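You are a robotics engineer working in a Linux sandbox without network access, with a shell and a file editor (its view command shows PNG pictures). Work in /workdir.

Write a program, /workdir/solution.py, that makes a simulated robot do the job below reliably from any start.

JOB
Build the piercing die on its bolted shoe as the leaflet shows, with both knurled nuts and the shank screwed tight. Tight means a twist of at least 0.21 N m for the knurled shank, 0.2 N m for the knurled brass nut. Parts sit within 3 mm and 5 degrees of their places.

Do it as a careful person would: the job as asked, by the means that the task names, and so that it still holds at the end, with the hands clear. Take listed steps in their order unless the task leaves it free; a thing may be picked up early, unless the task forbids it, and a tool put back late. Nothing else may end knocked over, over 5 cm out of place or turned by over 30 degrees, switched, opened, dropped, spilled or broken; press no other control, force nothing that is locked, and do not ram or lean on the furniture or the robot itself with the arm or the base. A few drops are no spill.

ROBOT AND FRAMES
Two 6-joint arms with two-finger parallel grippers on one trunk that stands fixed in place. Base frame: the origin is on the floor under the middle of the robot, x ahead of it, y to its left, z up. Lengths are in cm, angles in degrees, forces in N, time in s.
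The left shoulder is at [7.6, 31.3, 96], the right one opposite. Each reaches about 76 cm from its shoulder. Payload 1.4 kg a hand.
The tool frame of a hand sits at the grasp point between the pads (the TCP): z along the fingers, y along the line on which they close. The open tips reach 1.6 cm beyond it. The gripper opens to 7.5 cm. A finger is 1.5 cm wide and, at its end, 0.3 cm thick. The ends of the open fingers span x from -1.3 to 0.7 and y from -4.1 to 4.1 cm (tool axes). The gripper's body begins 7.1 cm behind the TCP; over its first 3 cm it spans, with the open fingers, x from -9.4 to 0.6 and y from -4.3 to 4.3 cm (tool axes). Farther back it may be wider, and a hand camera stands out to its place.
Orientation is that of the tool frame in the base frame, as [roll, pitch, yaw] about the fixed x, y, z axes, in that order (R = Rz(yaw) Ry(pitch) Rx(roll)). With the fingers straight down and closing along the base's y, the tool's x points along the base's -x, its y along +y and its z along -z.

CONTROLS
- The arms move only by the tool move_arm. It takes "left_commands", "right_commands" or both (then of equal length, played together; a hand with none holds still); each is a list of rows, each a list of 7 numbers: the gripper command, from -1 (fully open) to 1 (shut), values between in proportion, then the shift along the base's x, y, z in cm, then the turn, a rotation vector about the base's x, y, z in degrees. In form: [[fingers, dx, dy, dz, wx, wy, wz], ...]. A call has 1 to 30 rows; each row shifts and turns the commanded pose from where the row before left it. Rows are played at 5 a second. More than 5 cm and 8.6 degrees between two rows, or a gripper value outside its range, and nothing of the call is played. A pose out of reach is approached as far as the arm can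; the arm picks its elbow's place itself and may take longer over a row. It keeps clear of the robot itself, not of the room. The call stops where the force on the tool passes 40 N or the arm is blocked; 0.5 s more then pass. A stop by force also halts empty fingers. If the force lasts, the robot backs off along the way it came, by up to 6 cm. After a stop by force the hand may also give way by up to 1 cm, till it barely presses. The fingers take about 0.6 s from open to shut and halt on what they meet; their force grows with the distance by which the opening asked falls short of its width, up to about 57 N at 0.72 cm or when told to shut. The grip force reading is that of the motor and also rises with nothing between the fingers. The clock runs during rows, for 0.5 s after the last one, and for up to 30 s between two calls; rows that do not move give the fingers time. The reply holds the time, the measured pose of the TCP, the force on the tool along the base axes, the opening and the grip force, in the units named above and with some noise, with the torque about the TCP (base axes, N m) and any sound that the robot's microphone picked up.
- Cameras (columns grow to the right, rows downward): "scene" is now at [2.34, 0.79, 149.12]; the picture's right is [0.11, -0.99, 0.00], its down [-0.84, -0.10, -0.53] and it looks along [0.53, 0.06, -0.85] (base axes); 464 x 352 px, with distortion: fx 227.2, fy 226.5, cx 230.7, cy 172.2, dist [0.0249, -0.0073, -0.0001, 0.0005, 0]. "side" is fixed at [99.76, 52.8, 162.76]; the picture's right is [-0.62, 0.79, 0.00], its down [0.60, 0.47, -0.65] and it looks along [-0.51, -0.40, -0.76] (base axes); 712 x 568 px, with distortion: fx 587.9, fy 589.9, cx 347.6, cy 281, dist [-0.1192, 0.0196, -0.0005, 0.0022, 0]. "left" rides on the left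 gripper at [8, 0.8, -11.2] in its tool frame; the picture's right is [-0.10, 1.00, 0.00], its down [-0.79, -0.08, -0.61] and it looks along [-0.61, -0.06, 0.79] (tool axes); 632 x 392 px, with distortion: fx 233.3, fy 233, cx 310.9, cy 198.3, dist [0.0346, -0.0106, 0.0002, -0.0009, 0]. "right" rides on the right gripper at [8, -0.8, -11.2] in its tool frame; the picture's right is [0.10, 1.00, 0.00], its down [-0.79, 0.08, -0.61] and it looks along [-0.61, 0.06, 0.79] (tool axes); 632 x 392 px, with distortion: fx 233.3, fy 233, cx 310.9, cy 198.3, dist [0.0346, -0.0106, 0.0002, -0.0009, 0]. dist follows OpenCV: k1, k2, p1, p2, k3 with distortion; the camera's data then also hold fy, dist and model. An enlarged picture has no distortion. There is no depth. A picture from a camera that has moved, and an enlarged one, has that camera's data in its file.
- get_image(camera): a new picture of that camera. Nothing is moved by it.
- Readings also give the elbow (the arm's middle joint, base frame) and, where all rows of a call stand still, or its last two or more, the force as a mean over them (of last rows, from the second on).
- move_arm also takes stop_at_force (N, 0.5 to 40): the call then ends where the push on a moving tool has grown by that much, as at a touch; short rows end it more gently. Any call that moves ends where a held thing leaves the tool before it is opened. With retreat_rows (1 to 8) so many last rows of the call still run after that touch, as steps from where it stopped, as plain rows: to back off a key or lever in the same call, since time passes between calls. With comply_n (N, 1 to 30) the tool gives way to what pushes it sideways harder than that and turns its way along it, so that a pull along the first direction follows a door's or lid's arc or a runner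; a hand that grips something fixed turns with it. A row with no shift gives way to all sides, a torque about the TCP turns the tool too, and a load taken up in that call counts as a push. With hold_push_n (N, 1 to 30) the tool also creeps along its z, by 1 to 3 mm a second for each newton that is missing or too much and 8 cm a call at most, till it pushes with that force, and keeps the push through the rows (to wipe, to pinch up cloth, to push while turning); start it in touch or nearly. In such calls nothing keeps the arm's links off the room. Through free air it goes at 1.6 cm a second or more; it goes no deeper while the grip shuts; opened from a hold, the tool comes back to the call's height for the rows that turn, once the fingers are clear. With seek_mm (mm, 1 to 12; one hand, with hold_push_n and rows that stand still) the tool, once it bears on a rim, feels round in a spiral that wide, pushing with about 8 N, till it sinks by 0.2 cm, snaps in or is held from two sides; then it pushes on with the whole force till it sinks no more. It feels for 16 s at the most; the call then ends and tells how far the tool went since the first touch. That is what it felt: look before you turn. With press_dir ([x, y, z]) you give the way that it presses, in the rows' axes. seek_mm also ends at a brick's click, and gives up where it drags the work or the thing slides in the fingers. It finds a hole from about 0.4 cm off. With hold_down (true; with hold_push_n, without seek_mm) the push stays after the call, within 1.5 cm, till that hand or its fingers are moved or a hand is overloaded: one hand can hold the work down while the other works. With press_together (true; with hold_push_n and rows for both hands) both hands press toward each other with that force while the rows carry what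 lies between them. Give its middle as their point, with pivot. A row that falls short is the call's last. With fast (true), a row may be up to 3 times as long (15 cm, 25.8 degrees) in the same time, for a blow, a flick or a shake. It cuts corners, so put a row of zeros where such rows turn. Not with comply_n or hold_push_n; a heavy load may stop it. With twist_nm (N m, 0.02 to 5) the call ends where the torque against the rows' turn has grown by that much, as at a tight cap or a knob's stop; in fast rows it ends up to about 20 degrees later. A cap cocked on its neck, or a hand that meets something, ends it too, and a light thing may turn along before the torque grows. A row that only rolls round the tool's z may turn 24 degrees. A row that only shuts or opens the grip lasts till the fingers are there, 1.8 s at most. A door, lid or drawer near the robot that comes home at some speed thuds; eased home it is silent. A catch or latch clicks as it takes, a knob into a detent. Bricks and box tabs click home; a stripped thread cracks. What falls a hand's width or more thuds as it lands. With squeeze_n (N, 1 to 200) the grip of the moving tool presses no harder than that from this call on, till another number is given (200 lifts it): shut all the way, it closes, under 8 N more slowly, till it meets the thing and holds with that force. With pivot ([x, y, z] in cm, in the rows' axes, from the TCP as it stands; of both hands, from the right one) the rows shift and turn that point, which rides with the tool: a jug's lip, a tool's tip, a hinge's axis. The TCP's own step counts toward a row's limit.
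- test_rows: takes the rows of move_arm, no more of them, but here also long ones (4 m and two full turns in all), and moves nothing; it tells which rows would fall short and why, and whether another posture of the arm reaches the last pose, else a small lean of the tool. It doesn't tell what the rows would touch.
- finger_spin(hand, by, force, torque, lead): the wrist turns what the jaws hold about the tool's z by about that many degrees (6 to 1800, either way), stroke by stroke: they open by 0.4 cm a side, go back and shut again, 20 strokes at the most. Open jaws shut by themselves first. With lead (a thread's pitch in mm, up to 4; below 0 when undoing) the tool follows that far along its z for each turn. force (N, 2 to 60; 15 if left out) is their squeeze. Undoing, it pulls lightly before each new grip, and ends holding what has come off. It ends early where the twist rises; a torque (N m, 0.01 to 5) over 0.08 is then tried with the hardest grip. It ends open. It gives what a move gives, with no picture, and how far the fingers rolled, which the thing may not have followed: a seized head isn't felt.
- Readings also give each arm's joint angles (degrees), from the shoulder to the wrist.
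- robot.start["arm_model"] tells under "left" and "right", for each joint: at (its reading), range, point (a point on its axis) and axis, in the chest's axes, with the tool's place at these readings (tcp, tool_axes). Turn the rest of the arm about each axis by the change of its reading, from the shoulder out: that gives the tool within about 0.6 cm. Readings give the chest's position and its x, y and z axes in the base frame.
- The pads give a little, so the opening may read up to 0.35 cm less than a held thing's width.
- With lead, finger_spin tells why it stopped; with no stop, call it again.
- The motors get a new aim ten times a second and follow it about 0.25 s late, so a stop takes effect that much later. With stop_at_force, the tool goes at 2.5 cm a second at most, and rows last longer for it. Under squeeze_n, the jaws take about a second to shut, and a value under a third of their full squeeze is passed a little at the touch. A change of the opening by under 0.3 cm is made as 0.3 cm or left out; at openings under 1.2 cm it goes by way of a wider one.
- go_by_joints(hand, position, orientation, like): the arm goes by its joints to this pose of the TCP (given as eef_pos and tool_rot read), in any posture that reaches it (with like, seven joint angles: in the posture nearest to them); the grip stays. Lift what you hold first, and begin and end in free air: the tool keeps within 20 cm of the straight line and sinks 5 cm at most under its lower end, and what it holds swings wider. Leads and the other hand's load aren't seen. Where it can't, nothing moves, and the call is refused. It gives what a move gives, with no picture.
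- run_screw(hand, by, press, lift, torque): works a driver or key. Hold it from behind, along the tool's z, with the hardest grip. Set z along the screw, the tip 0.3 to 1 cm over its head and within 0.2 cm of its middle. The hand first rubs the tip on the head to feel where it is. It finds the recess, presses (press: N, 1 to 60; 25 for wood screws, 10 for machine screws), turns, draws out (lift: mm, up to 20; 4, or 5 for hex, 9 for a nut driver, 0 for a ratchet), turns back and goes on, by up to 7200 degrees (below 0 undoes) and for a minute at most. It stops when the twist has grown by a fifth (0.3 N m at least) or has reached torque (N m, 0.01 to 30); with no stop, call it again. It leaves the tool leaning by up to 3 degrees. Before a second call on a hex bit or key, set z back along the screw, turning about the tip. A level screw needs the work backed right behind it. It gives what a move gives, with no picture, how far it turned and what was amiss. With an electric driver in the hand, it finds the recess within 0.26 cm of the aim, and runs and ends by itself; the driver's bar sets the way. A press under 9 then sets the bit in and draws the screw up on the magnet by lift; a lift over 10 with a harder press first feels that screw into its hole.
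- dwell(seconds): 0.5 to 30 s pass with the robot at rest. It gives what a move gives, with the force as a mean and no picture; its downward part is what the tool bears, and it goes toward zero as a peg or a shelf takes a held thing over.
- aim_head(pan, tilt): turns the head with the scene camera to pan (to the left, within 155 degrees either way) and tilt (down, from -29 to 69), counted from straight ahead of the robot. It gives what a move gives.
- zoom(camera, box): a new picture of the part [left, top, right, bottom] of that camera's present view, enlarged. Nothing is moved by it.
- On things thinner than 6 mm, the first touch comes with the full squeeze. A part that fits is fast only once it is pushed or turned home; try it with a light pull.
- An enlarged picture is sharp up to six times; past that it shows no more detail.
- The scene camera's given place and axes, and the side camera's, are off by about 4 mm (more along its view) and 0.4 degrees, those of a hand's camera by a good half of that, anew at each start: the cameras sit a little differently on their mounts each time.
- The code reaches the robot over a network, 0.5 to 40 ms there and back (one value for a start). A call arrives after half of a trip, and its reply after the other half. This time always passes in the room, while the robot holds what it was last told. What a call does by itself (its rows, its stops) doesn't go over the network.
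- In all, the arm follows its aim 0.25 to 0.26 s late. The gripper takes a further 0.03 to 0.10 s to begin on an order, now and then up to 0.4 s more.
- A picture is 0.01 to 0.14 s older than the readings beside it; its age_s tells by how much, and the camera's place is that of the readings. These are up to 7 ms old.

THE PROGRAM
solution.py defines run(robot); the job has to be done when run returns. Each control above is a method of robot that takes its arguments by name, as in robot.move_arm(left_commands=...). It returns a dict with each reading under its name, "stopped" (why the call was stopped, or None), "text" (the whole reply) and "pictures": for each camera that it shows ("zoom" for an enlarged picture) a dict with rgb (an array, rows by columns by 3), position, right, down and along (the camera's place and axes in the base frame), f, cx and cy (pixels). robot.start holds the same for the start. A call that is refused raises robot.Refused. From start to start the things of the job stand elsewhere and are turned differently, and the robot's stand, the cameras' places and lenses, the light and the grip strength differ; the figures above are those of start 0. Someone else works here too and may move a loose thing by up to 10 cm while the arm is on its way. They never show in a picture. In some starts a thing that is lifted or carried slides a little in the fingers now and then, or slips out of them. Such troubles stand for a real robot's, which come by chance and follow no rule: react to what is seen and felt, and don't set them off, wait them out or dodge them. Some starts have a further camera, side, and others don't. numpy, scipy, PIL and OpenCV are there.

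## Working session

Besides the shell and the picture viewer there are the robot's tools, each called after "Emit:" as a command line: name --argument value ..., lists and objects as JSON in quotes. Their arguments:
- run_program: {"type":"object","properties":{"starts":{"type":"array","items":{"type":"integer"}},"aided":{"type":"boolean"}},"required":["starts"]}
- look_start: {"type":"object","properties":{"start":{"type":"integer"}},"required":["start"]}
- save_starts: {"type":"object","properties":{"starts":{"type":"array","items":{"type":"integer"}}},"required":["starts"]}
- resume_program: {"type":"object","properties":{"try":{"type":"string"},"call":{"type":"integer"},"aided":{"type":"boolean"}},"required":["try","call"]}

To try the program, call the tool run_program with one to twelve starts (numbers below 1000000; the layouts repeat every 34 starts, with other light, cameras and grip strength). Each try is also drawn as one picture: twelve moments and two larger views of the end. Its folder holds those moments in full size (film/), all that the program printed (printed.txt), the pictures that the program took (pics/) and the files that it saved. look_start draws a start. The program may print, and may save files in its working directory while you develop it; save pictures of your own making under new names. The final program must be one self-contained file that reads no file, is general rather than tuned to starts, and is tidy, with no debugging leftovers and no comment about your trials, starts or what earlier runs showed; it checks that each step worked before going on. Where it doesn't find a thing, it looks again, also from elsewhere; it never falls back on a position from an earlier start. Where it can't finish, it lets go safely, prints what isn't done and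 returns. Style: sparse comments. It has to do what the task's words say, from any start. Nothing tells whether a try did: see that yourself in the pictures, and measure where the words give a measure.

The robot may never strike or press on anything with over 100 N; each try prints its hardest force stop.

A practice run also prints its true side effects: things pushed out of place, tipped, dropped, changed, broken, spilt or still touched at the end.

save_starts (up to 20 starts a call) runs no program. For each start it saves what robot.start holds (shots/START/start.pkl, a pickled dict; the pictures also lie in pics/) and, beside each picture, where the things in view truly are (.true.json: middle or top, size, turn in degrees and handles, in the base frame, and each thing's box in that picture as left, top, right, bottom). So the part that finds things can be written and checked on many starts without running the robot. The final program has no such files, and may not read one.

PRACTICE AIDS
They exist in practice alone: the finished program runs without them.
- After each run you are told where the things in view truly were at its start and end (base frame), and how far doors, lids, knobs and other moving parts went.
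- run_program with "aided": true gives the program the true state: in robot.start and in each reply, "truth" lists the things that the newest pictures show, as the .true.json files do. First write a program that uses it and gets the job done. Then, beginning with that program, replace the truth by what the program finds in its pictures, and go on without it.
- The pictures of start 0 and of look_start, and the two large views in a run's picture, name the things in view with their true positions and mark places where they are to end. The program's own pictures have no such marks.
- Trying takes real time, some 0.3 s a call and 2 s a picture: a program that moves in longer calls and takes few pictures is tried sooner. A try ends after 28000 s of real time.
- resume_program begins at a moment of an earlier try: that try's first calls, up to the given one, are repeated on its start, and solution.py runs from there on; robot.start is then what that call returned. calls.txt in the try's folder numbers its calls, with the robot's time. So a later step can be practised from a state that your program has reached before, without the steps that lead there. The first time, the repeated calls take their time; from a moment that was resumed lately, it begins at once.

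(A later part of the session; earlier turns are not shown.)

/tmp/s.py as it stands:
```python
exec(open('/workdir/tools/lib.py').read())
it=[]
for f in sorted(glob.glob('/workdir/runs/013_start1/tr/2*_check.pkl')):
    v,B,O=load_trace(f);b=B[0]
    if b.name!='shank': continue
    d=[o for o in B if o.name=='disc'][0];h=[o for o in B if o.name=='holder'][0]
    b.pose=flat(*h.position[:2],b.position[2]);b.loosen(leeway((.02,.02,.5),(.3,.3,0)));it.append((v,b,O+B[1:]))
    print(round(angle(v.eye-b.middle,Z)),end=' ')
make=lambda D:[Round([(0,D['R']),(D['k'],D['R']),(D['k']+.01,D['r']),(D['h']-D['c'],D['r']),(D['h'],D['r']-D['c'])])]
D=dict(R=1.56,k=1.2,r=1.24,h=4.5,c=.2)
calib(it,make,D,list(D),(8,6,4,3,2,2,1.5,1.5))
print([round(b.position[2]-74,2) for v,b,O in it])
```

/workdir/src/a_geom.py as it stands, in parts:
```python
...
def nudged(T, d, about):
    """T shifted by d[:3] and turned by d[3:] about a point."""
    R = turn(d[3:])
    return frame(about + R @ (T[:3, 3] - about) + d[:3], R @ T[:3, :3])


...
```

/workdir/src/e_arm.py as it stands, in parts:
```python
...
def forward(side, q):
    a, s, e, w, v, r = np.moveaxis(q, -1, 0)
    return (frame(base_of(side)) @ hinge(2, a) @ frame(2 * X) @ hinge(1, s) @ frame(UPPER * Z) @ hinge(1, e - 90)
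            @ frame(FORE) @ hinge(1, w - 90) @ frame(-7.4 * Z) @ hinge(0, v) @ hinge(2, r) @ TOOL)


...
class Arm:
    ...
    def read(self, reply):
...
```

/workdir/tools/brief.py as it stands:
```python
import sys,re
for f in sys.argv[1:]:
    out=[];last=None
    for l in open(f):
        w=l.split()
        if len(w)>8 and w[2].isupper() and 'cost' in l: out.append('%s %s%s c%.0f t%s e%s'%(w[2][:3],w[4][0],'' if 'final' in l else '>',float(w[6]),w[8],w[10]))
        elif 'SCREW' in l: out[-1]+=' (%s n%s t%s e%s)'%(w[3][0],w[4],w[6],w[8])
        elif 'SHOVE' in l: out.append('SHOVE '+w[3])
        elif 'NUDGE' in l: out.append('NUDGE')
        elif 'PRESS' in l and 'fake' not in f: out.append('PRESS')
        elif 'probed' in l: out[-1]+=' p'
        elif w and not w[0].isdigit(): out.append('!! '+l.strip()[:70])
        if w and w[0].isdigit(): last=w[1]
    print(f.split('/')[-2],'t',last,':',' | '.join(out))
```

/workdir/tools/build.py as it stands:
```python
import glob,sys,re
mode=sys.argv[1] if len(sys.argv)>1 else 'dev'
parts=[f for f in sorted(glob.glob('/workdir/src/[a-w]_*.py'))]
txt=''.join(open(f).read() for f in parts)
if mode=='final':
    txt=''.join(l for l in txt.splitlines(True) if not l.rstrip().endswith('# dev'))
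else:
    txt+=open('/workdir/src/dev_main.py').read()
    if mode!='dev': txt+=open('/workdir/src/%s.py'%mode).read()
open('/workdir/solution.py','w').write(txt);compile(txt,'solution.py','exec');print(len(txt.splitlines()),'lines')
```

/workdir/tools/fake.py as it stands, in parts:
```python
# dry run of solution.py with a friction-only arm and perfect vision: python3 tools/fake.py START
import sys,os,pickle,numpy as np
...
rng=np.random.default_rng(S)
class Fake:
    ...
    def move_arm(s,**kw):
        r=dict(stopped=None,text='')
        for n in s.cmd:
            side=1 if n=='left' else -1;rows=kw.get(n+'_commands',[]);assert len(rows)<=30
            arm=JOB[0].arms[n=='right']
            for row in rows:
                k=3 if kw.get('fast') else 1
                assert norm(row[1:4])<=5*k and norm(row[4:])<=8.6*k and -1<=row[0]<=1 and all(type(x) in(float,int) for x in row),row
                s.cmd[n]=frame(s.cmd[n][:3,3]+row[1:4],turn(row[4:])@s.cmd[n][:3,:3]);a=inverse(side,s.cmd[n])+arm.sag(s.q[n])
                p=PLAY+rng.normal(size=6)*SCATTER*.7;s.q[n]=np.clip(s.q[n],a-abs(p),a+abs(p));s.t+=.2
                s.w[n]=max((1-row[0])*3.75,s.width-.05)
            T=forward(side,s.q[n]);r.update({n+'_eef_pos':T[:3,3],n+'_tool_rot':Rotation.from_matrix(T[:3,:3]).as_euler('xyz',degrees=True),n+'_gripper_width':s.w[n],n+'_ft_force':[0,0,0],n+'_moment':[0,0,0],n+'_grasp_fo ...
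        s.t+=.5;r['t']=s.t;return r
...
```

```bash
cd /workdir; python3 - <<'EOF'
s=open('tools/fake.py').read()
s=s.replace("            T=forward(side,s.q[n]);r.update(","""            if rows and rng.random()<.01 and not arm.held and s.w[n]>6:
                r['text']='out of reach';s.cmd[n]=nudged(forward(side,s.q[n]),rng.normal(size=6)*np.repeat([.3,2],3),forward(side,s.q[n])[:3,3])
            T=forward(side,s.q[n]);r.update(""")
open('tools/fake.py','w').write(s)
EOF
python3 tools/build.py x_try; python3 tools/fake.py 8; python3 tools/brief.py /tmp/fake_start8/log.txt; grep -A3 ">>" /tmp/fake_start8/log.txt | cut -c1-220 | head -12; python3 tools/brief.py runs/016_start{9,14,6}/log.txt
```

```text
2338 lines
8 t 788 pics 214 calls 623
fake_start8 t 788 : BLO l c0 t5 e126/72 | BUT l c1 t0 e95/69 | BUT l c1 t0 e100/70 | PIN l c2 t25 e52/93 | SPA l c1 t15 e114/69 | SPA l c0 t0 e91/76 | STR l c0 t5 e136/65 | NUT l c0 t0 e105/64 (l n51 t15 e55) | NUT r c2 t25 e113/63 (l n57 t15 e75) | PIL l c1 t20 e75/62 | PIL l c0 t0 e67/68 | SPR r c1 t-5 e93/78 | SPR r c4 t30 e87/60 | BUS r c1 t0 e103/72 | BUS l c4 t25 e45/80 | HOL r c1 t-14 e141/61 | PUN l c4 t10 e73/60 | PUN l c2 t-10 e64/83 | DIS r c1 t-15 e62/58 | SHA r> c10 t95 e89/124 | SHA l c6 t-45 e81/75 p (l n57 t15 e57) | NUDGE | NUDGE | NUDGE | !! The die is built, with both nuts and the shank tight.
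342 447    >> move_arm None | out of reach
342 447       move [ 0  1  1 -1  0  0] lag [ 0.    0.13  0.    0.08 -0.   -0.  ] bias [0.05 0.   0.   0.12 0.03 0.08] play [0.28 1.17 0.4  0.45 0.46 0.43] e 93 shift [-0.    0.   -0.04 -0.02  0.02 -0.01] 
342 447   before grip [ 0.04  0.01  0.02  0.06 -0.11 -0.02]
343 448   gripped 3.1500000000000004 50 [ 0.6   0.16  0.18 -0.31  0.34 -3.09]
016_start9 t 1805 : BLO l> c7 t0 e94/91 | BLO r c3 t-25 e56/57 p p p p | BUT r c5 t25 e96/56 | !! Trying again: the button is not where it was | BUT r c5 t25 e53/56 | BUT l> c8 t0 e65/86 | BUT r c5 t35 e69/56 | PIN l c4 t35 e111/60 p | SPA r c5 t40 e52/80 | !! Trying again: the fingers did not get around the spacer | SPA r c5 t40 e53/80 | !! Trying again: the fingers did not get around the spacer | SPA r c6 t40 e51/80 | SPA l c4 t35 e50/60 | STR l> c7 t15 e105/51 | STR r c2 t-25 e92/58 | NUT r c2 t-15 e55/61 p (r n33 t35 e56) | NUT r c3 t30 e62/61 (r n29 t45 e59) | !! Trying again: the nut does not run down its thread (r n29 t45 e59) | PIL l c7 t50 e63/63 | PIL l c3 t30 e51/67 | SPR r c2 t-10 e62/63 | !! Trying again: the fingers did not get around the spring | SPR r c2 t-10 e62/63 | !! Trying again: the fingers did not get around the spring | SPR r c2 t20 e90/59 | SPR r c5 t35 e77/63 | BUS r c2 t20 e84/61 | BUS r c6 t40 e103/70 | HOL r c2 t-13 e122/57 p p p p | PUN l c18 t45 e86/45 p p p | PUN l c10 t50 e90/61 | DIS r c3 t30 e142/66 | !! Trying again: the fingers did not get around the disc | DIS r c3 t30 e142/67 | !! Trying again: the fingers did not get around the disc | DIS r c3 t30 e118/61 | SHA r c6 t-45 e57/62 p (r n31 t45 e58) | NUDGE | NUDGE | !! The die is built, with both nuts and the shank tight.
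016_start14 t 1096 : BLO l c0 t0 e108/75 | BUT l c0 t0 e51/68 | BUT l c2 t20 e51/69 p | PIN l c1 t20 e54/87 | SPA l c0 t0 e94/66 | !! Trying again: the spacer is not where it was | SPA l c0 t0 e98/65 | SPA l c1 t5 e119/65 | STR l c0 t0 e79/76 p | NUT l c1 t0 e107/67 (l n57 t15 e56) | NUT r> c4 t0 e65/53 | NUT l c1 t-5 e50/70 (l n57 t15 e70) | PIL l c2 t25 e49/76 | PIL l c2 t25 e49/98 | SPR r c4 t30 e114/58 | SPR l c5 t40 e49/81 | BUS r c5 t35 e54/69 | BUS r> c8 t40 e48/73 | BUS l c1 t0 e102/75 | HOL l c1 t-14 e53/71 | PUN l c8 t35 e74/70 | PUN l c5 t30 e65/79 | DIS l c0 t0 e94/66 | SHA r> c10 t100 e49/108 | SHA l c6 t-45 e90/69 p (l n57 t15 e55) | NUDGE | !! The die is built, with both nuts and the shank tight.
016_start6 t 1974 : BLO l c1 t15 e105/59 | BUT l c3 t25 e73/64 | BUT l c2 t15 e76/58 | PIN l c1 t-10 e94/60 p | SPA l c2 t25 e152/60 | SPA l c1 t15 e128/66 | STR r c0 t10 e57/69 | !! Trying again: the fingers did not get around the stripper | STR r c0 t10 e56/69 | !! Trying again: the fingers did not get around the stripper | STR r c1 t10 e56/69 | !! Trying again: the fingers did not get around the stripper | STR l c2 t20 e111/58 | NUT r c0 t0 e106/65 p p p p p p p p | !! Trying again: the nut did not go in | NUT r c0 t0 e88/65 p p p p p p p p | !! Trying again: the nut did not go in | NUT r c0 t0 e91/69 p p p p p p p p | !! Trying again: the nut did not go in | NUT r c1 t0 e107/83 (r n57 t15 e73) | NUT r c1 t15 e59/64 (r n57 t15 e49) | PIL l c4 t35 e99/65 p | PIL l c0 t0 e65/67 | SPR r c0 t0 e105/83 | SPR r c2 t20 e83/64 p p p p p p p p | !! Trying again: the spring did not go in | SPR r c2 t20 e99/62 p | BUS r c1 t0 e97/73 | BUS r c2 t-15 e61/58 | !! Trying again: the bush is not where it was | BUS r c2 t-15 e79/57 | HOL r c0 t0 e128/67 p | PUN l c8 t35 e71/74 p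 p p | PRESS | NUDGE | NUDGE | NUDGE | PRESS | PUN l c6 t40 e122/87 | DIS r c0 t0 e74/67 | !! Trying again: the fingers did not get around the disc | DIS r c0 t0 e74/67 | SHA r> c11 t115 e48/131 | SHA l c6 t-45 e107/68 p (r n56 t15 e55) | !! Stopped: the job has taken too long | !! Not done: centring of the holder
```

```bash
cd /workdir; awk '$1>=640 && $1<=800' runs/016_start9/log.txt | grep -v "  move\|checkpoint" | cut -c1-190 | head -130
```

```text
640 750   stroke 9 0  torque 0.13 2.39 19.9 [-0.18  4.08 -8.58  8.84  0.66 -0.77]
644 754   check nut 0.75 [ 0.   -0.01  0.44  0.33 -0.15  0.  ] hand [ 0.07 -0.1   0.02  0.02 -0.05 -0.  ]
645 757   stroke 10 0  torque 0.20 2.42 21.5 [-0.29  3.84 -8.6   8.77  0.64 -1.13]
648 760   check nut 0.74 [ 0.03 -0.01  0.36  0.15 -0.03  0.  ] hand [-0.11  0.31 -0.05 -0.15 -0.08  0.07]
649 764   stroke 11 0  torque 0.21 2.4 20.8 [-0.32  3.41 -8.05  8.86  0.34 -1.21]
653 768   check nut 0.77 [-0.01 -0.    0.33  0.1  -0.02  0.  ] hand [ 0.01  0.02  0.05 -0.11 -0.08  0.13]
654 772   stroke 12 0  torque 0.15 2.4 16.1 [-0.06  4.01 -8.37  8.47 -0.01 -0.85]
658 776   check nut 0.76 [-0.02 -0.    0.29  0.14 -0.13  0.  ] hand [ 0.1  -0.09  0.07  0.08 -0.11 -0.11]
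659 779   stroke 13 0  torque 0.16 2.42 21.8 [-0.33  4.07 -9.35  9.57  0.68 -0.92]
663 783   check nut 0.76 [ 0.    0.    0.25  0.23 -0.    0.  ] hand [-0.02  0.05 -0.03 -0.12  0.06  0.03]
664 787   stroke 14 0  torque 0.15 2.38 20.3 [-0.23  3.76 -8.68  8.85  0.39 -0.87]
668 791   check nut 0.77 [ 0.01 -0.01  0.22  0.2  -0.03  0.  ] hand [-0.06  0.14  0.02 -0.07 -0.05  0.17]
669 794   stroke 15 0  torque 0.20 2.4 16.7 [-0.3   3.73 -8.47  8.9   0.07 -1.15]
673 798   check nut 0.78 [ 0.01 -0.01  0.18  0.14 -0.12  0.  ] hand [ 0.1  -0.12 -0.   -0.07 -0.   -0.11]
674 802   stroke 16 0  torque 0.14 2.41 21.8 [-0.28  3.88 -8.34  8.35  0.57 -0.82]
677 805   check nut 0.74 [ 0.01 -0.01  0.14  0.17 -0.07  0.  ] hand [-0.06  0.16  0.05 -0.04 -0.04  0.12]
678 809   stroke 17 0  torque 0.07 2.4 20.7 [-0.28  3.53 -7.91  8.36  0.51 -0.41]
681 812   check nut 0.75 [-0.   -0.    0.1   0.19 -0.05  0.  ] hand [ 0.1  -0.17 -0.03 -0.04  0.05 -0.14]
682 816   stroke 18 0 firm torque -0.08 2.32 53.1 [ 0.44  0.57 -2.38  3.24 -0.65  0.46]
683 818   stroke 18 10 firm torque 0.13 2.32 53.3 [ 0.13  1.36 -4.64  6.08 -0.16 -0.73]
684 819   stroke 18 20 firm torque 0.31 2.33 52.8 [-0.37  3.43 -8.23  8.65  0.88 -1.79]
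687 822   check nut 0.73 [ 0.02 -0.    0.07  0.05 -0.02  0.  ] hand [-0.12  0.21 -0.02 -0.1   0.15  0.08]
688 826   stroke 19 0 firm torque -0.05 2.37 53.1 [ 0.3   0.73 -2.56  4.26 -1.28  0.26]
689 827   stroke 19 10 firm torque 0.18 2.37 53.6 [-0.02  1.63 -4.91  7.16 -0.08 -1.01]
690 828   stroke 19 20 firm torque 0.35 2.38 53.0 [-0.34  3.84 -8.59  9.41  0.99 -1.99]
693 832   check nut 0.75 [ 0.07 -0.01  0.04  0.15 -0.14  0.  ] hand [ 0.2  -0.24 -0.03  0.05 -0.07 -0.75]
694 835   stroke 20 0 firm torque -0.13 2.36 52.9 [ 0.64  0.51 -2.14  2.61 -0.89  0.73]
695 837   stroke 20 10 firm torque 0.10 2.31 52.9 [ 0.18  1.65 -4.79  5.5  -0.61 -0.56]
696 839    >> move_arm stopped in row 4 (right hand): the held thing left the tool; the commanded pose is now the measured one | right joints allow a turn about the tool's z of: [60.0, -180.
696 839   stroke 20 20 firm torque -9.00 0.0 40.4 [ 0.18  1.65 -4.79  5.5  -0.61 -0.56]
697 843       resync [ 2.64  0.78 -0.63  2.33 -5.64  0.46]
698 844       resync [ 2.39  0.35 -0.59  0.84 -6.97  0.36]
699 844       resync [ 2.15  0.57 -0.49  1.21 -6.45  0.5 ]
700 844   check nut 0.77 [-0.01 -0.    0.01 -0.22  0.04  0.  ] hand [-0.3  -0.15  0.29  0.28  1.01 -0.04]
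701 847    >> move_arm stopped in row 8 (right hand): the force on the tool passed its limit at 48 N (the readings are from after the stop); the commanded pose is now the measured one | righ
701 847   stroke 21 0 firm torque -9.00 0.0 0.0 [ 0.03  0.38  1.38 -7.42 -1.07  1.19]
702 850       resync [-1.5  -1.76 -0.7  -3.02  4.9  -0.57]
704 850   check nut 0.75 [ 0.02  0.01  0.01  0.24 -0.14  0.  ] hand [ 0.2   0.11 -0.14 -0.13 -0.55  0.14]
705 854   stroke 22 0 firm torque 0.22 2.31 53.0 [ 0.48  0.78 -2.35  2.12 -0.97 -1.26]
706 856    >> move_arm stopped in row 5 (right hand): the held thing left the tool; the commanded pose is now the measured one | right joints allow a turn about the tool's z of: [90.0, -140.
706 856   stroke 22 10 firm torque -9.00 0.0 40.5 [ 0.48  0.78 -2.35  2.12 -0.97 -1.26]
707 859       resync [-0.06 -0.8  -0.71  0.69  2.35 -0.39]
709 860   check nut 0.75 [-0.    0.    0.01  0.07 -0.11 -0.  ] hand [ 0.01  0.02  0.03 -0.18 -0.09  0.09]
710 864   stroke 23 0 firm torque 0.31 2.32 53.2 [ 0.61  0.72 -2.31  2.99 -1.82 -1.76]
711 865   stroke 23 10 firm torque 0.09 2.3 52.6 [ 0.22  2.29 -5.29  5.72 -1.35 -0.49]
712 866    >> move_arm stopped in row 2 (right hand): the held thing left the tool; the commanded pose is now the measured one | right joints allow a turn about the tool's z of: [90.0, -140.
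712 866   stroke 23 20 firm torque -9.00 0.0 40.9 [ 0.22  2.29 -5.29  5.72 -1.35 -0.49]
713 869       resync [-0.21 -0.97 -1.05  0.08  1.87 -0.69]
716 871   check nut 0.74 [-0.01  0.   -0.01 -0.04  0.06 -0.  ] hand [-0.06  0.12 -0.03 -0.13  0.31  0.27]
717 874   stroke 24 0 firm torque 0.31 2.31 53.3 [ 0.53  0.67 -2.52  3.24 -2.05 -1.77]
718 876   stroke 24 10 firm torque 0.06 2.11 51.6 [-0.2   2.35 -5.26  4.82 -0.2  -0.33]
719 877    >> move_arm stopped in row 1 (right hand): the held thing left the tool; the commanded pose is now the measured one | right joints allow a turn about the tool's z of: [90.0, -140.
719 877   stroke 24 20 firm torque -9.00 0.0 41.2 [-0.2   2.35 -5.26  4.82 -0.2  -0.33]
720 880       resync [-0.26 -1.16 -1.28 -0.59  2.25 -0.79]
723 881   check nut 0.72 [0.01 0.01 0.   0.08 0.07 0.  ] hand [ 0.05 -0.03 -0.02 -0.16  0.05 -0.09]
724 885   stroke 25 0 firm torque 0.20 2.31 52.4 [ 0.72  0.55 -3.04  4.27 -2.19 -1.16]
725 886   stroke 25 10 firm torque 0.42 2.36 53.1 [ 0.34  2.06 -6.26  7.62 -2.17 -2.41]
726 888   stroke 25 20 firm torque 0.13 2.08 52.9 [ -0.66   4.88 -10.86   9.78  -0.32  -0.77]
729 891   check nut 0.77 [ 0.01  0.   -0.   -0.03 -0.17  0.  ] hand [-0.01  0.09 -0.02  0.12 -0.04  0.13]
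730 894    >> move_arm stopped in row 7 (right hand): the held thing left the tool; the commanded pose is now the measured one | right joints allow a turn about the tool's z of: [140.0, -100
730 894   stroke 26 0 firm torque -9.00 0.0 40.7 [-0.41  0.15  0.23 -0.27 -0.   -0.12]
731 897       resync [-0.03 -0.65 -0.33  0.64  1.57 -0.27]
734 898   check nut 0.73 [ 0.01  0.    0.    0.01 -0.04  0.  ] hand [ 0.   -0.05  0.02 -0.08  0.22 -0.09]
735 902   stroke 27 0 firm torque 0.17 2.31 53.2 [ 0.59  0.73 -2.7   2.87 -1.36 -1.  ]
736 903   stroke 27 10 firm torque -0.03 1.97 53.4 [-0.05  2.58 -6.04  4.75 -1.09  0.15]
739 906   check nut 0.77 [ 0.01  0.    0.    0.1  -0.2   0.  ] hand [ 0.03 -0.01  0.01 -0.13 -0.14  0.02]
740 908 TROUBLE 
741 914       resync [-0.26  1.01  0.62  2.91  0.57  0.92]
760 915 survey for []
761 922       resync [ 0.36 -0.93 -0.46  3.02  0.1  -0.15]
762 922   check nut 0.74 [-0.   -0.01  0.02  0.19 -0.08 -0.  ] hand [-0.01 -0.    0.02 -0.13  0.02 -0.17]
762 922   SCREW right 29 tilt 45 elbow 59
764 925   check nut 0.71 [ 0.   -0.01  0.03  0.08  0.07 -0.  ] hand [-0.03  0.03  0.09  0.03  0.12  0.26]
767 927   check nut 0.77 [ 0.01  0.   -0.    0.05 -0.05 -0.  ] hand [ 0.04 -0.03 -0.15  0.02  0.13 -0.15]
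768 931   stroke 1 0 firm torque 0.17 2.3 52.7 [ 0.62  0.68 -2.32  1.99 -1.62 -0.99]
769 932    >> move_arm stopped in row 5 (right hand): the force on the tool passed its limit at 40 N (the readings are from after the stop); the commanded pose is now the measured one | righ
769 932   stroke 1 10 firm torque -9.00 0.0 40.5 [ 0.62  0.68 -2.32  1.99 -1.62 -0.99]
770 936       resync [-0.1  -0.66 -0.65 -0.44  0.76  0.83]
773 937   check nut 0.72 [ 0.    0.    0.01  0.03 -0.02 -0.  ] hand [ 0.1  -0.14 -0.02  0.02  0.08 -0.21]
774 940    >> move_arm stopped in row 7 (right hand): the held thing left the tool; the commanded pose is now the measured one | right joints allow a turn about the tool's z of: [130.0, -100
774 940   stroke 2 0 firm torque -9.00 0.0 40.7 [ 0.21  0.09 -0.06 -0.28 -0.09  0.05]
775 942       resync [ 0.36 -0.77 -0.57  0.21  1.04  0.52]
778 944   check nut 0.75 [ 0.   -0.    0.01  0.01 -0.06  0.  ] hand [-0.    0.08  0.05 -0.05 -0.02  0.18]
779 948    >> move_arm stopped in row 7 (right hand): the held thing left the tool; the commanded pose is now the measured one | right joints allow a turn about the tool's z of: [130.0, -100
779 948   stroke 3 0 firm torque -9.00 0.0 40.2 [-0.1  -0.06  0.52 -0.5   0.03  0.04]
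780 950       resync [ 0.34 -0.79 -0.69  0.35  0.77  0.59]
783 952   check nut 0.72 [ 0.01 -0.    0.01 -0.   -0.02  0.  ] hand [-0.04  0.05  0.    0.05  0.15  0.17]
784 955   stroke 4 0 firm torque 0.21 2.31 53.3 [ 0.52  0.44 -1.75  2.26 -1.75 -1.19]
785 956   stroke 4 10 firm torque 0.38 2.3 53.2 [ 0.07  1.86 -4.48  4.63 -1.53 -2.19]
786 958    >> move_arm stopped in row 3 (right hand): the held thing left the tool; the commanded pose is now the measured one | right joints allow a turn about the tool's z of: [70.0, -160.
786 958   stroke 4 20 firm torque -9.00 0.0 40.8 [ 0.07  1.86 -4.48  4.63 -1.53 -2.19]
787 962       resync [ 0.39 -0.72 -0.51  0.31  1.28  0.79]
790 964   check nut 0.72 [-0.   -0.    0.   -0.06 -0.08  0.  ] hand [ 0.13 -0.25 -0.01 -0.16  0.08 -0.22]
791 966    >> move_arm stopped in row 7 (right hand): the held thing left the tool; the commanded pose is now the measured one | right joints allow a turn about the tool's z of: [130.0, -100
791 966   stroke 5 0 firm torque -9.00 0.0 40.7 [ 0.29 -0.11  0.26 -0.21  0.   -0.29]
792 969       resync [ 0.42 -1.04 -0.64  0.46  1.    0.52]
795 970   check nut 0.74 [ 0.   -0.    0.   -0.02 -0.08  0.  ] hand [ 0.    0.01 -0.03 -0.04  0.14  0.06]
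796 973   stroke 6 0 firm torque 0.18 2.31 53.7 [ 0.45  0.63 -2.43  2.96 -0.95 -1.04]
797 975   stroke 6 10 firm torque 0.40 2.29 53.1 [ 0.01  1.84 -4.89  4.86 -1.04 -2.27]
798 976       resync [ 0.2   0.03 -0.24 -2.1   2.19 -0.44]
799 976   check nut 0.66 [-0.02 -0.    0.   -0.19  0.04  0.  ] hand [-0.04  0.08 -0.13 -0.05 -0.07  0.44]
799 976 PILLAR -8.5 left cost 7.1 tilt 50 elbow 63/63 [64.46 27.84 74.6 ] [-0.   -0.01  1.  ] final
800 984       resync [-0.99  0.91  0.83  0.78 -2.2  -0.73]
```

```bash
cd /workdir; python3 tools/brief.py runs/015_start*/log.txt; for s in 2 4 5 7; do echo; grep "SCREW\|stroke.*firm" runs/015_start$s/log.txt | cut -c1-130; done | head -90
```

```text
015_start2 t 1180 : BLO l c0 t5 e99/61 | BUT l c0 t0 e117/64 | BUT l c1 t5 e89/61 | PIN l c0 t10 e130/61 p p | SPA l c2 t-5 e56/61 | !! spacer: the arm was stopped on its way | SPA l c2 t-5 e56/60 | !! spacer: the spacer is not where it was | SPA l c2 t-5 e54/60 | !! spacer: the spacer slipped out of the fingers | SPA l c3 t20 e69/64 | SPA l c4 t20 e44/87 | STR l c0 t10 e127/61 | NUT r c0 t0 e104/65 (r n57 t15 e63) | NUT r c1 t-15 e85/61 (l n57 t15 e67) | PIL l c2 t25 e67/61 | PIL l c0 t0 e61/67 | SPR r c1 t5 e64/74 p | SPR r c3 t30 e116/62 | BUS r c1 t0 e67/71 | BUS r c4 t30 e75/59 | HOL l c0 t3 e53/66 | PUN l c4 t15 e66/56 | PUN l c3 t-5 e59/75 p | DIS r c0 t-10 e124/63 | SHA r> c11 t110 e52/130 | SHA l c6 t-45 e108/75 p (l n57 t15 e45) | !! shank: the fingers came off the knurl (l n53 t15 e45) | !! shank: the fingers came off the knurl (l n52 t15 e46) | !! The die is built, with both nuts and the shank tight.
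015_start4 t 1453 : BLO r c2 t25 e121/60 | BUT r c3 t20 e93/57 | BUT l c3 t20 e120/56 | PIN l c2 t25 e145/65 p | SPA r c2 t20 e53/66 | SPA l c8 t45 e52/95 | STR l c3 t30 e125/56 | NUT r c1 t-10 e57/60 (r n37 t30 e56) | NUT r c3 t30 e89/58 (l n37 t35 e57) | PIL l c4 t35 e55/61 | PIL l c2 t25 e47/79 | SPR r c3 t30 e52/84 | SPR r c5 t35 e45/65 | BUS r c2 t15 e100/62 | BUS l c5 t35 e56/95 | HOL r c2 t-13 e133/63 | PUN l c8 t-25 e54/56 p p p p p p p p | !! punch: the punch did not go in | PUN r c5 t-20 e52/60 | !! punch: the punch is not where it was | PUN l c9 t-30 e65/60 p | PRESS | PRESS | !! punch: the punch stands 5 mm high | PUN r c5 t-20 e58/60 p | PRESS | PRESS | PUN l c8 t55 e63/71 | DIS r c2 t25 e114/61 | SHA r c8 t-50 e101/73 p (r n34 t45 e55) | !! shank: the fingers came off the knurl (r n33 t45 e55) | !! The die is built, with both nuts and the shank tight.
015_start5 t 1200 : BLO r c0 t0 e88/87 | BUT r c5 t35 e50/86 | BUT l> c9 t45 e48/92 | BUT r c0 t0 e94/92 | PIN r c1 t-5 e57/65 | SPA l> c4 t0 e133/82 | SPA r c1 t-5 e88/76 | SPA l c4 t30 e62/65 | STR r c0 t10 e51/89 | NUT r c0 t0 e93/76 (r n57 t15 e89) | !! nut: the fingers came off the knurl (r n57 t15 e89) | !! nut: the fingers came off the knurl (r n57 t15 e89) | NUT r c2 t20 e52/95 (r n57 t15 e78) | PIL r c7 t50 e48/142 | PIL l c2 t25 e93/65 | SPR r c0 t0 e110/86 | SPR r c3 t30 e50/104 | BUS r c1 t0 e71/83 | BUS r c1 t0 e53/69 | HOL r c0 t0 e139/76 | PUN r c6 t35 e49/99 p | PUN l c7 t45 e115/70 | DIS r c0 t0 e77/69 | SHA r c7 t-50 e163/80 p p (r n57 t15 e78) | !! shank: the fingers came off the knurl (r n57 t15 e78) | !! shank: the fingers came off the knurl (r n57 t15 e79) | !! shank: the fingers came off the knurl (r n57 t15 e79) | !! shank: the fingers came off the knurl (r n57 t15 e77) | !! The die is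 built, with both nuts and the shank tight.
015_start7 t 1004 : BLO l c0 t0 e73/68 | BUT l c0 t0 e110/74 | BUT l c0 t0 e133/71 | PIN l c2 t10 e95/72 | !! pin: the pin is not where it was | PIN l c0 t5 e119/65 | !! pin: the pin is not where it was | PIN l> c46 t-90 e113/135 | PIN l> c41 t55 e110/137 | PIN l c1 t10 e135/72 | SPA l c1 t0 e113/68 | SPA l c0 t0 e122/63 | STR l c0 t5 e112/66 | NUT l c0 t0 e60/65 (l n53 t15 e55) | NUT r c3 t30 e80/61 (l n57 t15 e75) | PIL l c1 t-10 e87/59 p | PIL l c0 t0 e68/67 | SPR r c2 t-5 e95/76 | SPR r c5 t35 e84/57 | BUS r c2 t15 e93/66 | BUS l c4 t25 e44/104 | HOL r c2 t-18 e151/64 | PUN l c4 t10 e77/61 | PUN l c2 t-15 e67/85 | DIS r c2 t25 e107/62 | SHA r c6 t-45 e131/62 p p (l n58 t15 e56) | !! The die is built, with both nuts and the shank tight.

326 322   SCREW right 57 tilt 15 elbow 63
360 399   stroke 10 0 firm torque 0.05 2.35 51.1 [ 0.17 -0.53  1.17 -1.    0.41 -0.3 ]
361 400   stroke 10 10 firm torque -0.00 2.35 51.5 [ 0.13 -0.11  0.44 -0.67  0.1   0.03]
362 402   stroke 10 20 firm torque 0.02 2.35 50.8 [ 0.05 -0.05  0.38 -0.79 -0.31 -0.09]
363 403   stroke 10 30 firm torque 0.24 2.35 50.9 [-0.07 -0.23  0.67 -0.61 -0.73 -1.37]
364 405   stroke 10 40 firm torque 0.47 2.35 51.0 [-0.33 -0.07  0.35  0.28  0.47 -2.72]
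365 406   stroke 10 50 firm torque 0.35 2.3 51.0 [-0.25 -0.34  0.94 -0.49  0.67 -2.02]
384 434   SCREW left 57 tilt 15 elbow 67
431 532   stroke 10 0 firm torque 0.04 2.38 51.1 [-0.08 -0.22  0.58 -0.58  0.13 -0.23]
432 533   stroke 10 10 firm torque 0.04 2.38 50.8 [-0.02  0.    0.17 -0.18  0.06 -0.24]
433 534   stroke 10 20 firm torque -0.01 2.38 51.0 [-0.03  0.62 -0.72  0.79  0.07  0.05]
434 536   stroke 10 30 firm torque 0.21 2.38 51.6 [-0.    0.48 -0.6   0.8   0.02 -1.21]
435 538   stroke 10 40 firm torque 0.44 2.38 51.3 [-0.32  0.47 -0.67  0.88  0.44 -2.51]
436 539   stroke 10 50 firm torque 0.55 2.35 51.0 [-0.17 -0.1   0.47 -0.19  1.06 -3.15]
788 984   SCREW left 57 tilt 15 elbow 45
839 1093   stroke 11 0 firm torque 0.24 3.0 46.7 [-0.49  0.58 -0.79  0.68 -0.85 -1.36]
862 1109   SCREW left 53 tilt 15 elbow 45
869 1129   stroke 1 0 firm torque 0.43 2.98 50.9 [-0.51 -0.79  1.46 -0.67 -1.09 -2.44]
892 1145   SCREW left 52 tilt 15 elbow 46
900 1165   stroke 1 0 firm torque 0.28 3.05 50.8 [-0.27 -0.82  0.91 -0.65  0.01 -1.61]
901 1166   stroke 1 10 firm torque 0.44 3.05 51.2 [-0.25 -1.14  1.66 -1.19 -0.12 -2.49]
902 1168   stroke 1 20 firm torque 0.56 3.12 51.6 [-0.16 -1.66  2.5  -1.75 -0.59 -3.22]

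252 286   SCREW right 37 tilt 30 elbow 56
317 386   stroke 14 0 firm torque 0.10 2.37 60.2 [ 0.23  0.01 -0.1  -0.   -0.59 -0.57]
318 388   stroke 14 10 firm torque 0.11 2.37 59.9 [ 0.2  -0.01  0.   -0.01 -0.53 -0.64]
319 389   stroke 14 20 firm torque 0.13 2.37 60.0 [ 0.01  0.26 -0.46  0.44 -0.21 -0.74]
320 390   stroke 14 30 firm torque 0.19 2.37 60.1 [ 0.04  0.55 -1.01  0.93 -0.15 -1.06]
325 397   stroke 15 0 firm torque 0.06 2.31 60.2 [ 0.32 -0.17  0.25 -0.27 -0.53 -0.35]
326 398   stroke 15 10 firm torque 0.09 2.31 60.3 [ 0.27  0.07 -0.13  0.13 -0.62 -0.5 ]
327 400   stroke 15 20 firm torque 0.09 2.31 59.7 [ 0.1   0.25 -0.29  0.34 -0.66 -0.49]
328 401   stroke 15 30 firm torque 0.07 2.31 60.3 [ 0.02  0.32 -0.42  0.36 -0.5  -0.4 ]
333 408   stroke 16 0 firm torque 0.55 2.37 59.8 [ 0.33  0.07 -0.08 -0.45 -0.6  -3.14]
334 409   stroke 16 10 firm torque 0.35 2.37 59.5 [ 0.25  0.19 -0.45  0.96 -0.46 -1.98]
355 432   SCREW left 37 tilt 35 elbow 57
416 539   stroke 14 0 firm torque 0.08 2.37 60.5 [-0.21 -0.06 -0.07  0.9  -0.23 -0.49]
417 540   stroke 14 10 firm torque 0.14 2.35 60.2 [-0.17 -0.18 -0.18  1.42 -0.12 -0.78]
418 542   stroke 14 20 firm torque 0.06 2.35 60.5 [ 0.03  0.09 -0.25  1.02 -0.19 -0.34]
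419 543   stroke 14 30 firm torque 0.06 2.35 59.7 [ 0.29  0.36 -0.49  0.71 -0.63 -0.37]
424 550   stroke 15 0 firm torque 0.12 2.37 60.0 [-0.29 -0.67  0.63 -0.03 -0.4  -0.71]
425 552   stroke 15 10 firm torque 0.16 2.37 60.0 [-0.1  -0.5  -0.08  1.13 -0.47 -0.89]
426 553   stroke 15 20 firm torque 0.12 2.37 59.9 [-0.06 -0.26 -0.36  1.23 -0.5  -0.68]
427 554   stroke 15 30 firm torque 0.15 2.37 59.8 [ 0.12  0.25 -0.97  1.25 -0.91 -0.84]
432 561   stroke 16 0 firm torque 0.51 2.31 59.9 [ 0.23  0.11 -0.57  0.65 -0.65 -2.9 ]
433 562   stroke 16 10 firm torque 0.56 2.34 60.1 [ 0.11  0.1  -0.5   0.65 -0.73 -3.24]
1117 1260   SCREW right 34 tilt 45 elbow 55
1179 1379   stroke 15 0 firm torque 0.11 3.08 60.3 [ 0.3   0.12  0.04  0.03 -0.5  -0.63]
1180 1381   stroke 15 10 firm torque 0.18 3.08 60.0 [ 0.06  0.34 -0.34  0.49 -0.22 -1.02]
1181 1382   stroke 15 20 firm torque 0.23 3.07 60.4 [-0.05  0.46 -0.55  0.74  0.14 -1.31]
1184 1389   stroke 16 0 firm torque 0.12 3.08 59.6 [ 0.23 -0.13 -0.28  0.86 -0.29 -0.67]
1185 1390   stroke 16 10 firm torque 0.16 3.08 59.2 [ 0.06 -0.01 -0.42  0.7  -0.35 -0.94]
1186 1392   stroke 16 20 firm torque 0.15 3.08 59.9 [ 0.06  0.11 -0.39  0.47 -0.1  -0.87]
1189 1397   stroke 17 0 firm torque 0.08 3.08 60.5 [ 0.27 -0.2   0.11  0.63 -0.52 -0.44]
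1190 1399   stroke 17 10 firm torque 0.12 3.08 59.8 [-0.01  0.08 -0.27  1.11  0.26 -0.69]
1191 1400   stroke 17 20 firm torque 0.52 3.04 59.6 [ 0.01  0.24 -0.18  0.97 -0.45 -2.96]
1194 1407   stroke 18 0 firm torque 0.11 2.33 59.9 [ 0.92  1.45 -0.31 -1.19 -0.81 -0.61]
1217 1422   SCREW right 33 tilt 45 elbow 55
1224 1433   stroke 1 0 firm torque 0.61 3.06 57.8 [-0.08 -0.45  0.36  0.92 -1.48 -3.51]
1225 1434   stroke 1 10 firm torque 0.58 2.27 55.6 [ 0.26 -0.45  0.8   2.85  0.14 -3.32]
1226 1436   stroke 1 20 firm torque 0.36 2.17 49.3 [ 1.21 -0.27  0.99  1.89  2.76 -2.04]
1231 1444   stroke 2 0 firm torque 0.65 3.06 59.9 [-0.01  0.57 -0.89  1.54 -1.83 -3.7 ]

243 321   SCREW right 57 tilt 15 elbow 89
277 406   stroke 10 0 firm torque 0.02 2.32 52.4 [-0.07  0.22 -0.51  0.52  0.5  -0.1 ]
278 408   stroke 10 10 firm torque 0.11 2.32 51.7 [-0.01  0.26 -0.47  0.12  0.12 -0.61]
279 409   stroke 10 20 firm torque 0.09 2.32 52.3 [-0.12  0.26 -0.29 -0.09 -0.27 -0.49]
280 411   stroke 10 30 firm torque 0.27 2.32 51.8 [-0.12  0.15 -0.28  0.24 -0.8  -1.56]
281 413   stroke 10 40 firm torque 0.29 2.32 52.0 [-0.36  0.26 -0.3   0.63 -0.4  -1.66]
282 414   stroke 10 50 firm torque 0.33 2.36 52.3 [-0.49 -0.16  0.34 -0.03  0.33 -1.91]
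285 421   stroke 11 0 firm torque 0.44 2.38 51.6 [-0.18  0.17 -0.08 -0.29 -0.05 -2.5 ]
286 422   stroke 11 10 firm torque 0.24 2.32 52.1 [-0.2   0.3  -0.18  0.75 -0.5  -1.39]
309 438   SCREW right 57 tilt 15 elbow 89
316 448   stroke 1 0 firm torque 0.44 2.38 52.0 [-0.27 -0.18  0.77 -1.32 -0.18 -2.55]
339 464   SCREW right 57 tilt 15 elbow 89
344 473   stroke 1 0 firm torque 0.49 2.38 51.6 [ 0.   -0.31  0.18 -0.59 -0.23 -2.82]
345 475   stroke 1 10 firm torque 0.32 2.32 51.8 [ 0.04 -0.71  1.05 -1.25 -0.43 -1.83]
346 476   stroke 1 20 firm torque 0.63 2.32 52.0 [ 0.1  -0.43  0.64 -0.97 -1.   -3.6 ]
347 478   stroke 1 30 firm torque 0.48 2.38 51.5 [ 0.21 -0.64  1.02 -1.08 -1.27 -2.73]
367 498   SCREW right 57 tilt 15 elbow 78
401 581   stroke 10 0 firm torque -0.00 2.38 52.4 [-0.31 -0.21  0.3  -0.2   0.2   0.  ]
402 582   stroke 10 10 firm torque -0.05 2.38 52.0 [-0.25 -0.49  0.91 -0.9   0.21  0.31]
403 584   stroke 10 20 firm torque 0.02 2.38 51.9 [-0.03 -0.7   1.25 -1.29 -0.45 -0.1 ]
404 586   stroke 10 30 firm torque 0.22 2.38 52.3 [-0.03 -0.63  1.11 -0.96 -0.97 -1.26]
405 587   stroke 10 40 firm torque 0.54 2.38 51.7 [ 0.08 -0.45  0.78 -0.4  -1.41 -3.08]
406 588   stroke 10 50 firm torque 0.56 2.32 52.2 [ 0.02 -0.13  0.28  0.22 -0.65 -3.19]
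711 957   SCREW right 57 tilt 15 elbow 78
744 1052   stroke 10 0 firm torque 0.07 3.06 52.5 [-0.16 -0.65  1.4  -1.29 -0.11 -0.39]
745 1054   stroke 10 10 firm torque 0.06 3.06 51.8 [ 0.05 -0.55  1.24 -1.04 -0.21 -0.34]
746 1055   stroke 10 20 firm torque 0.07 3.06 52.3 [ 0.09 -0.77  1.71 -1.52 -0.33 -0.38]
```

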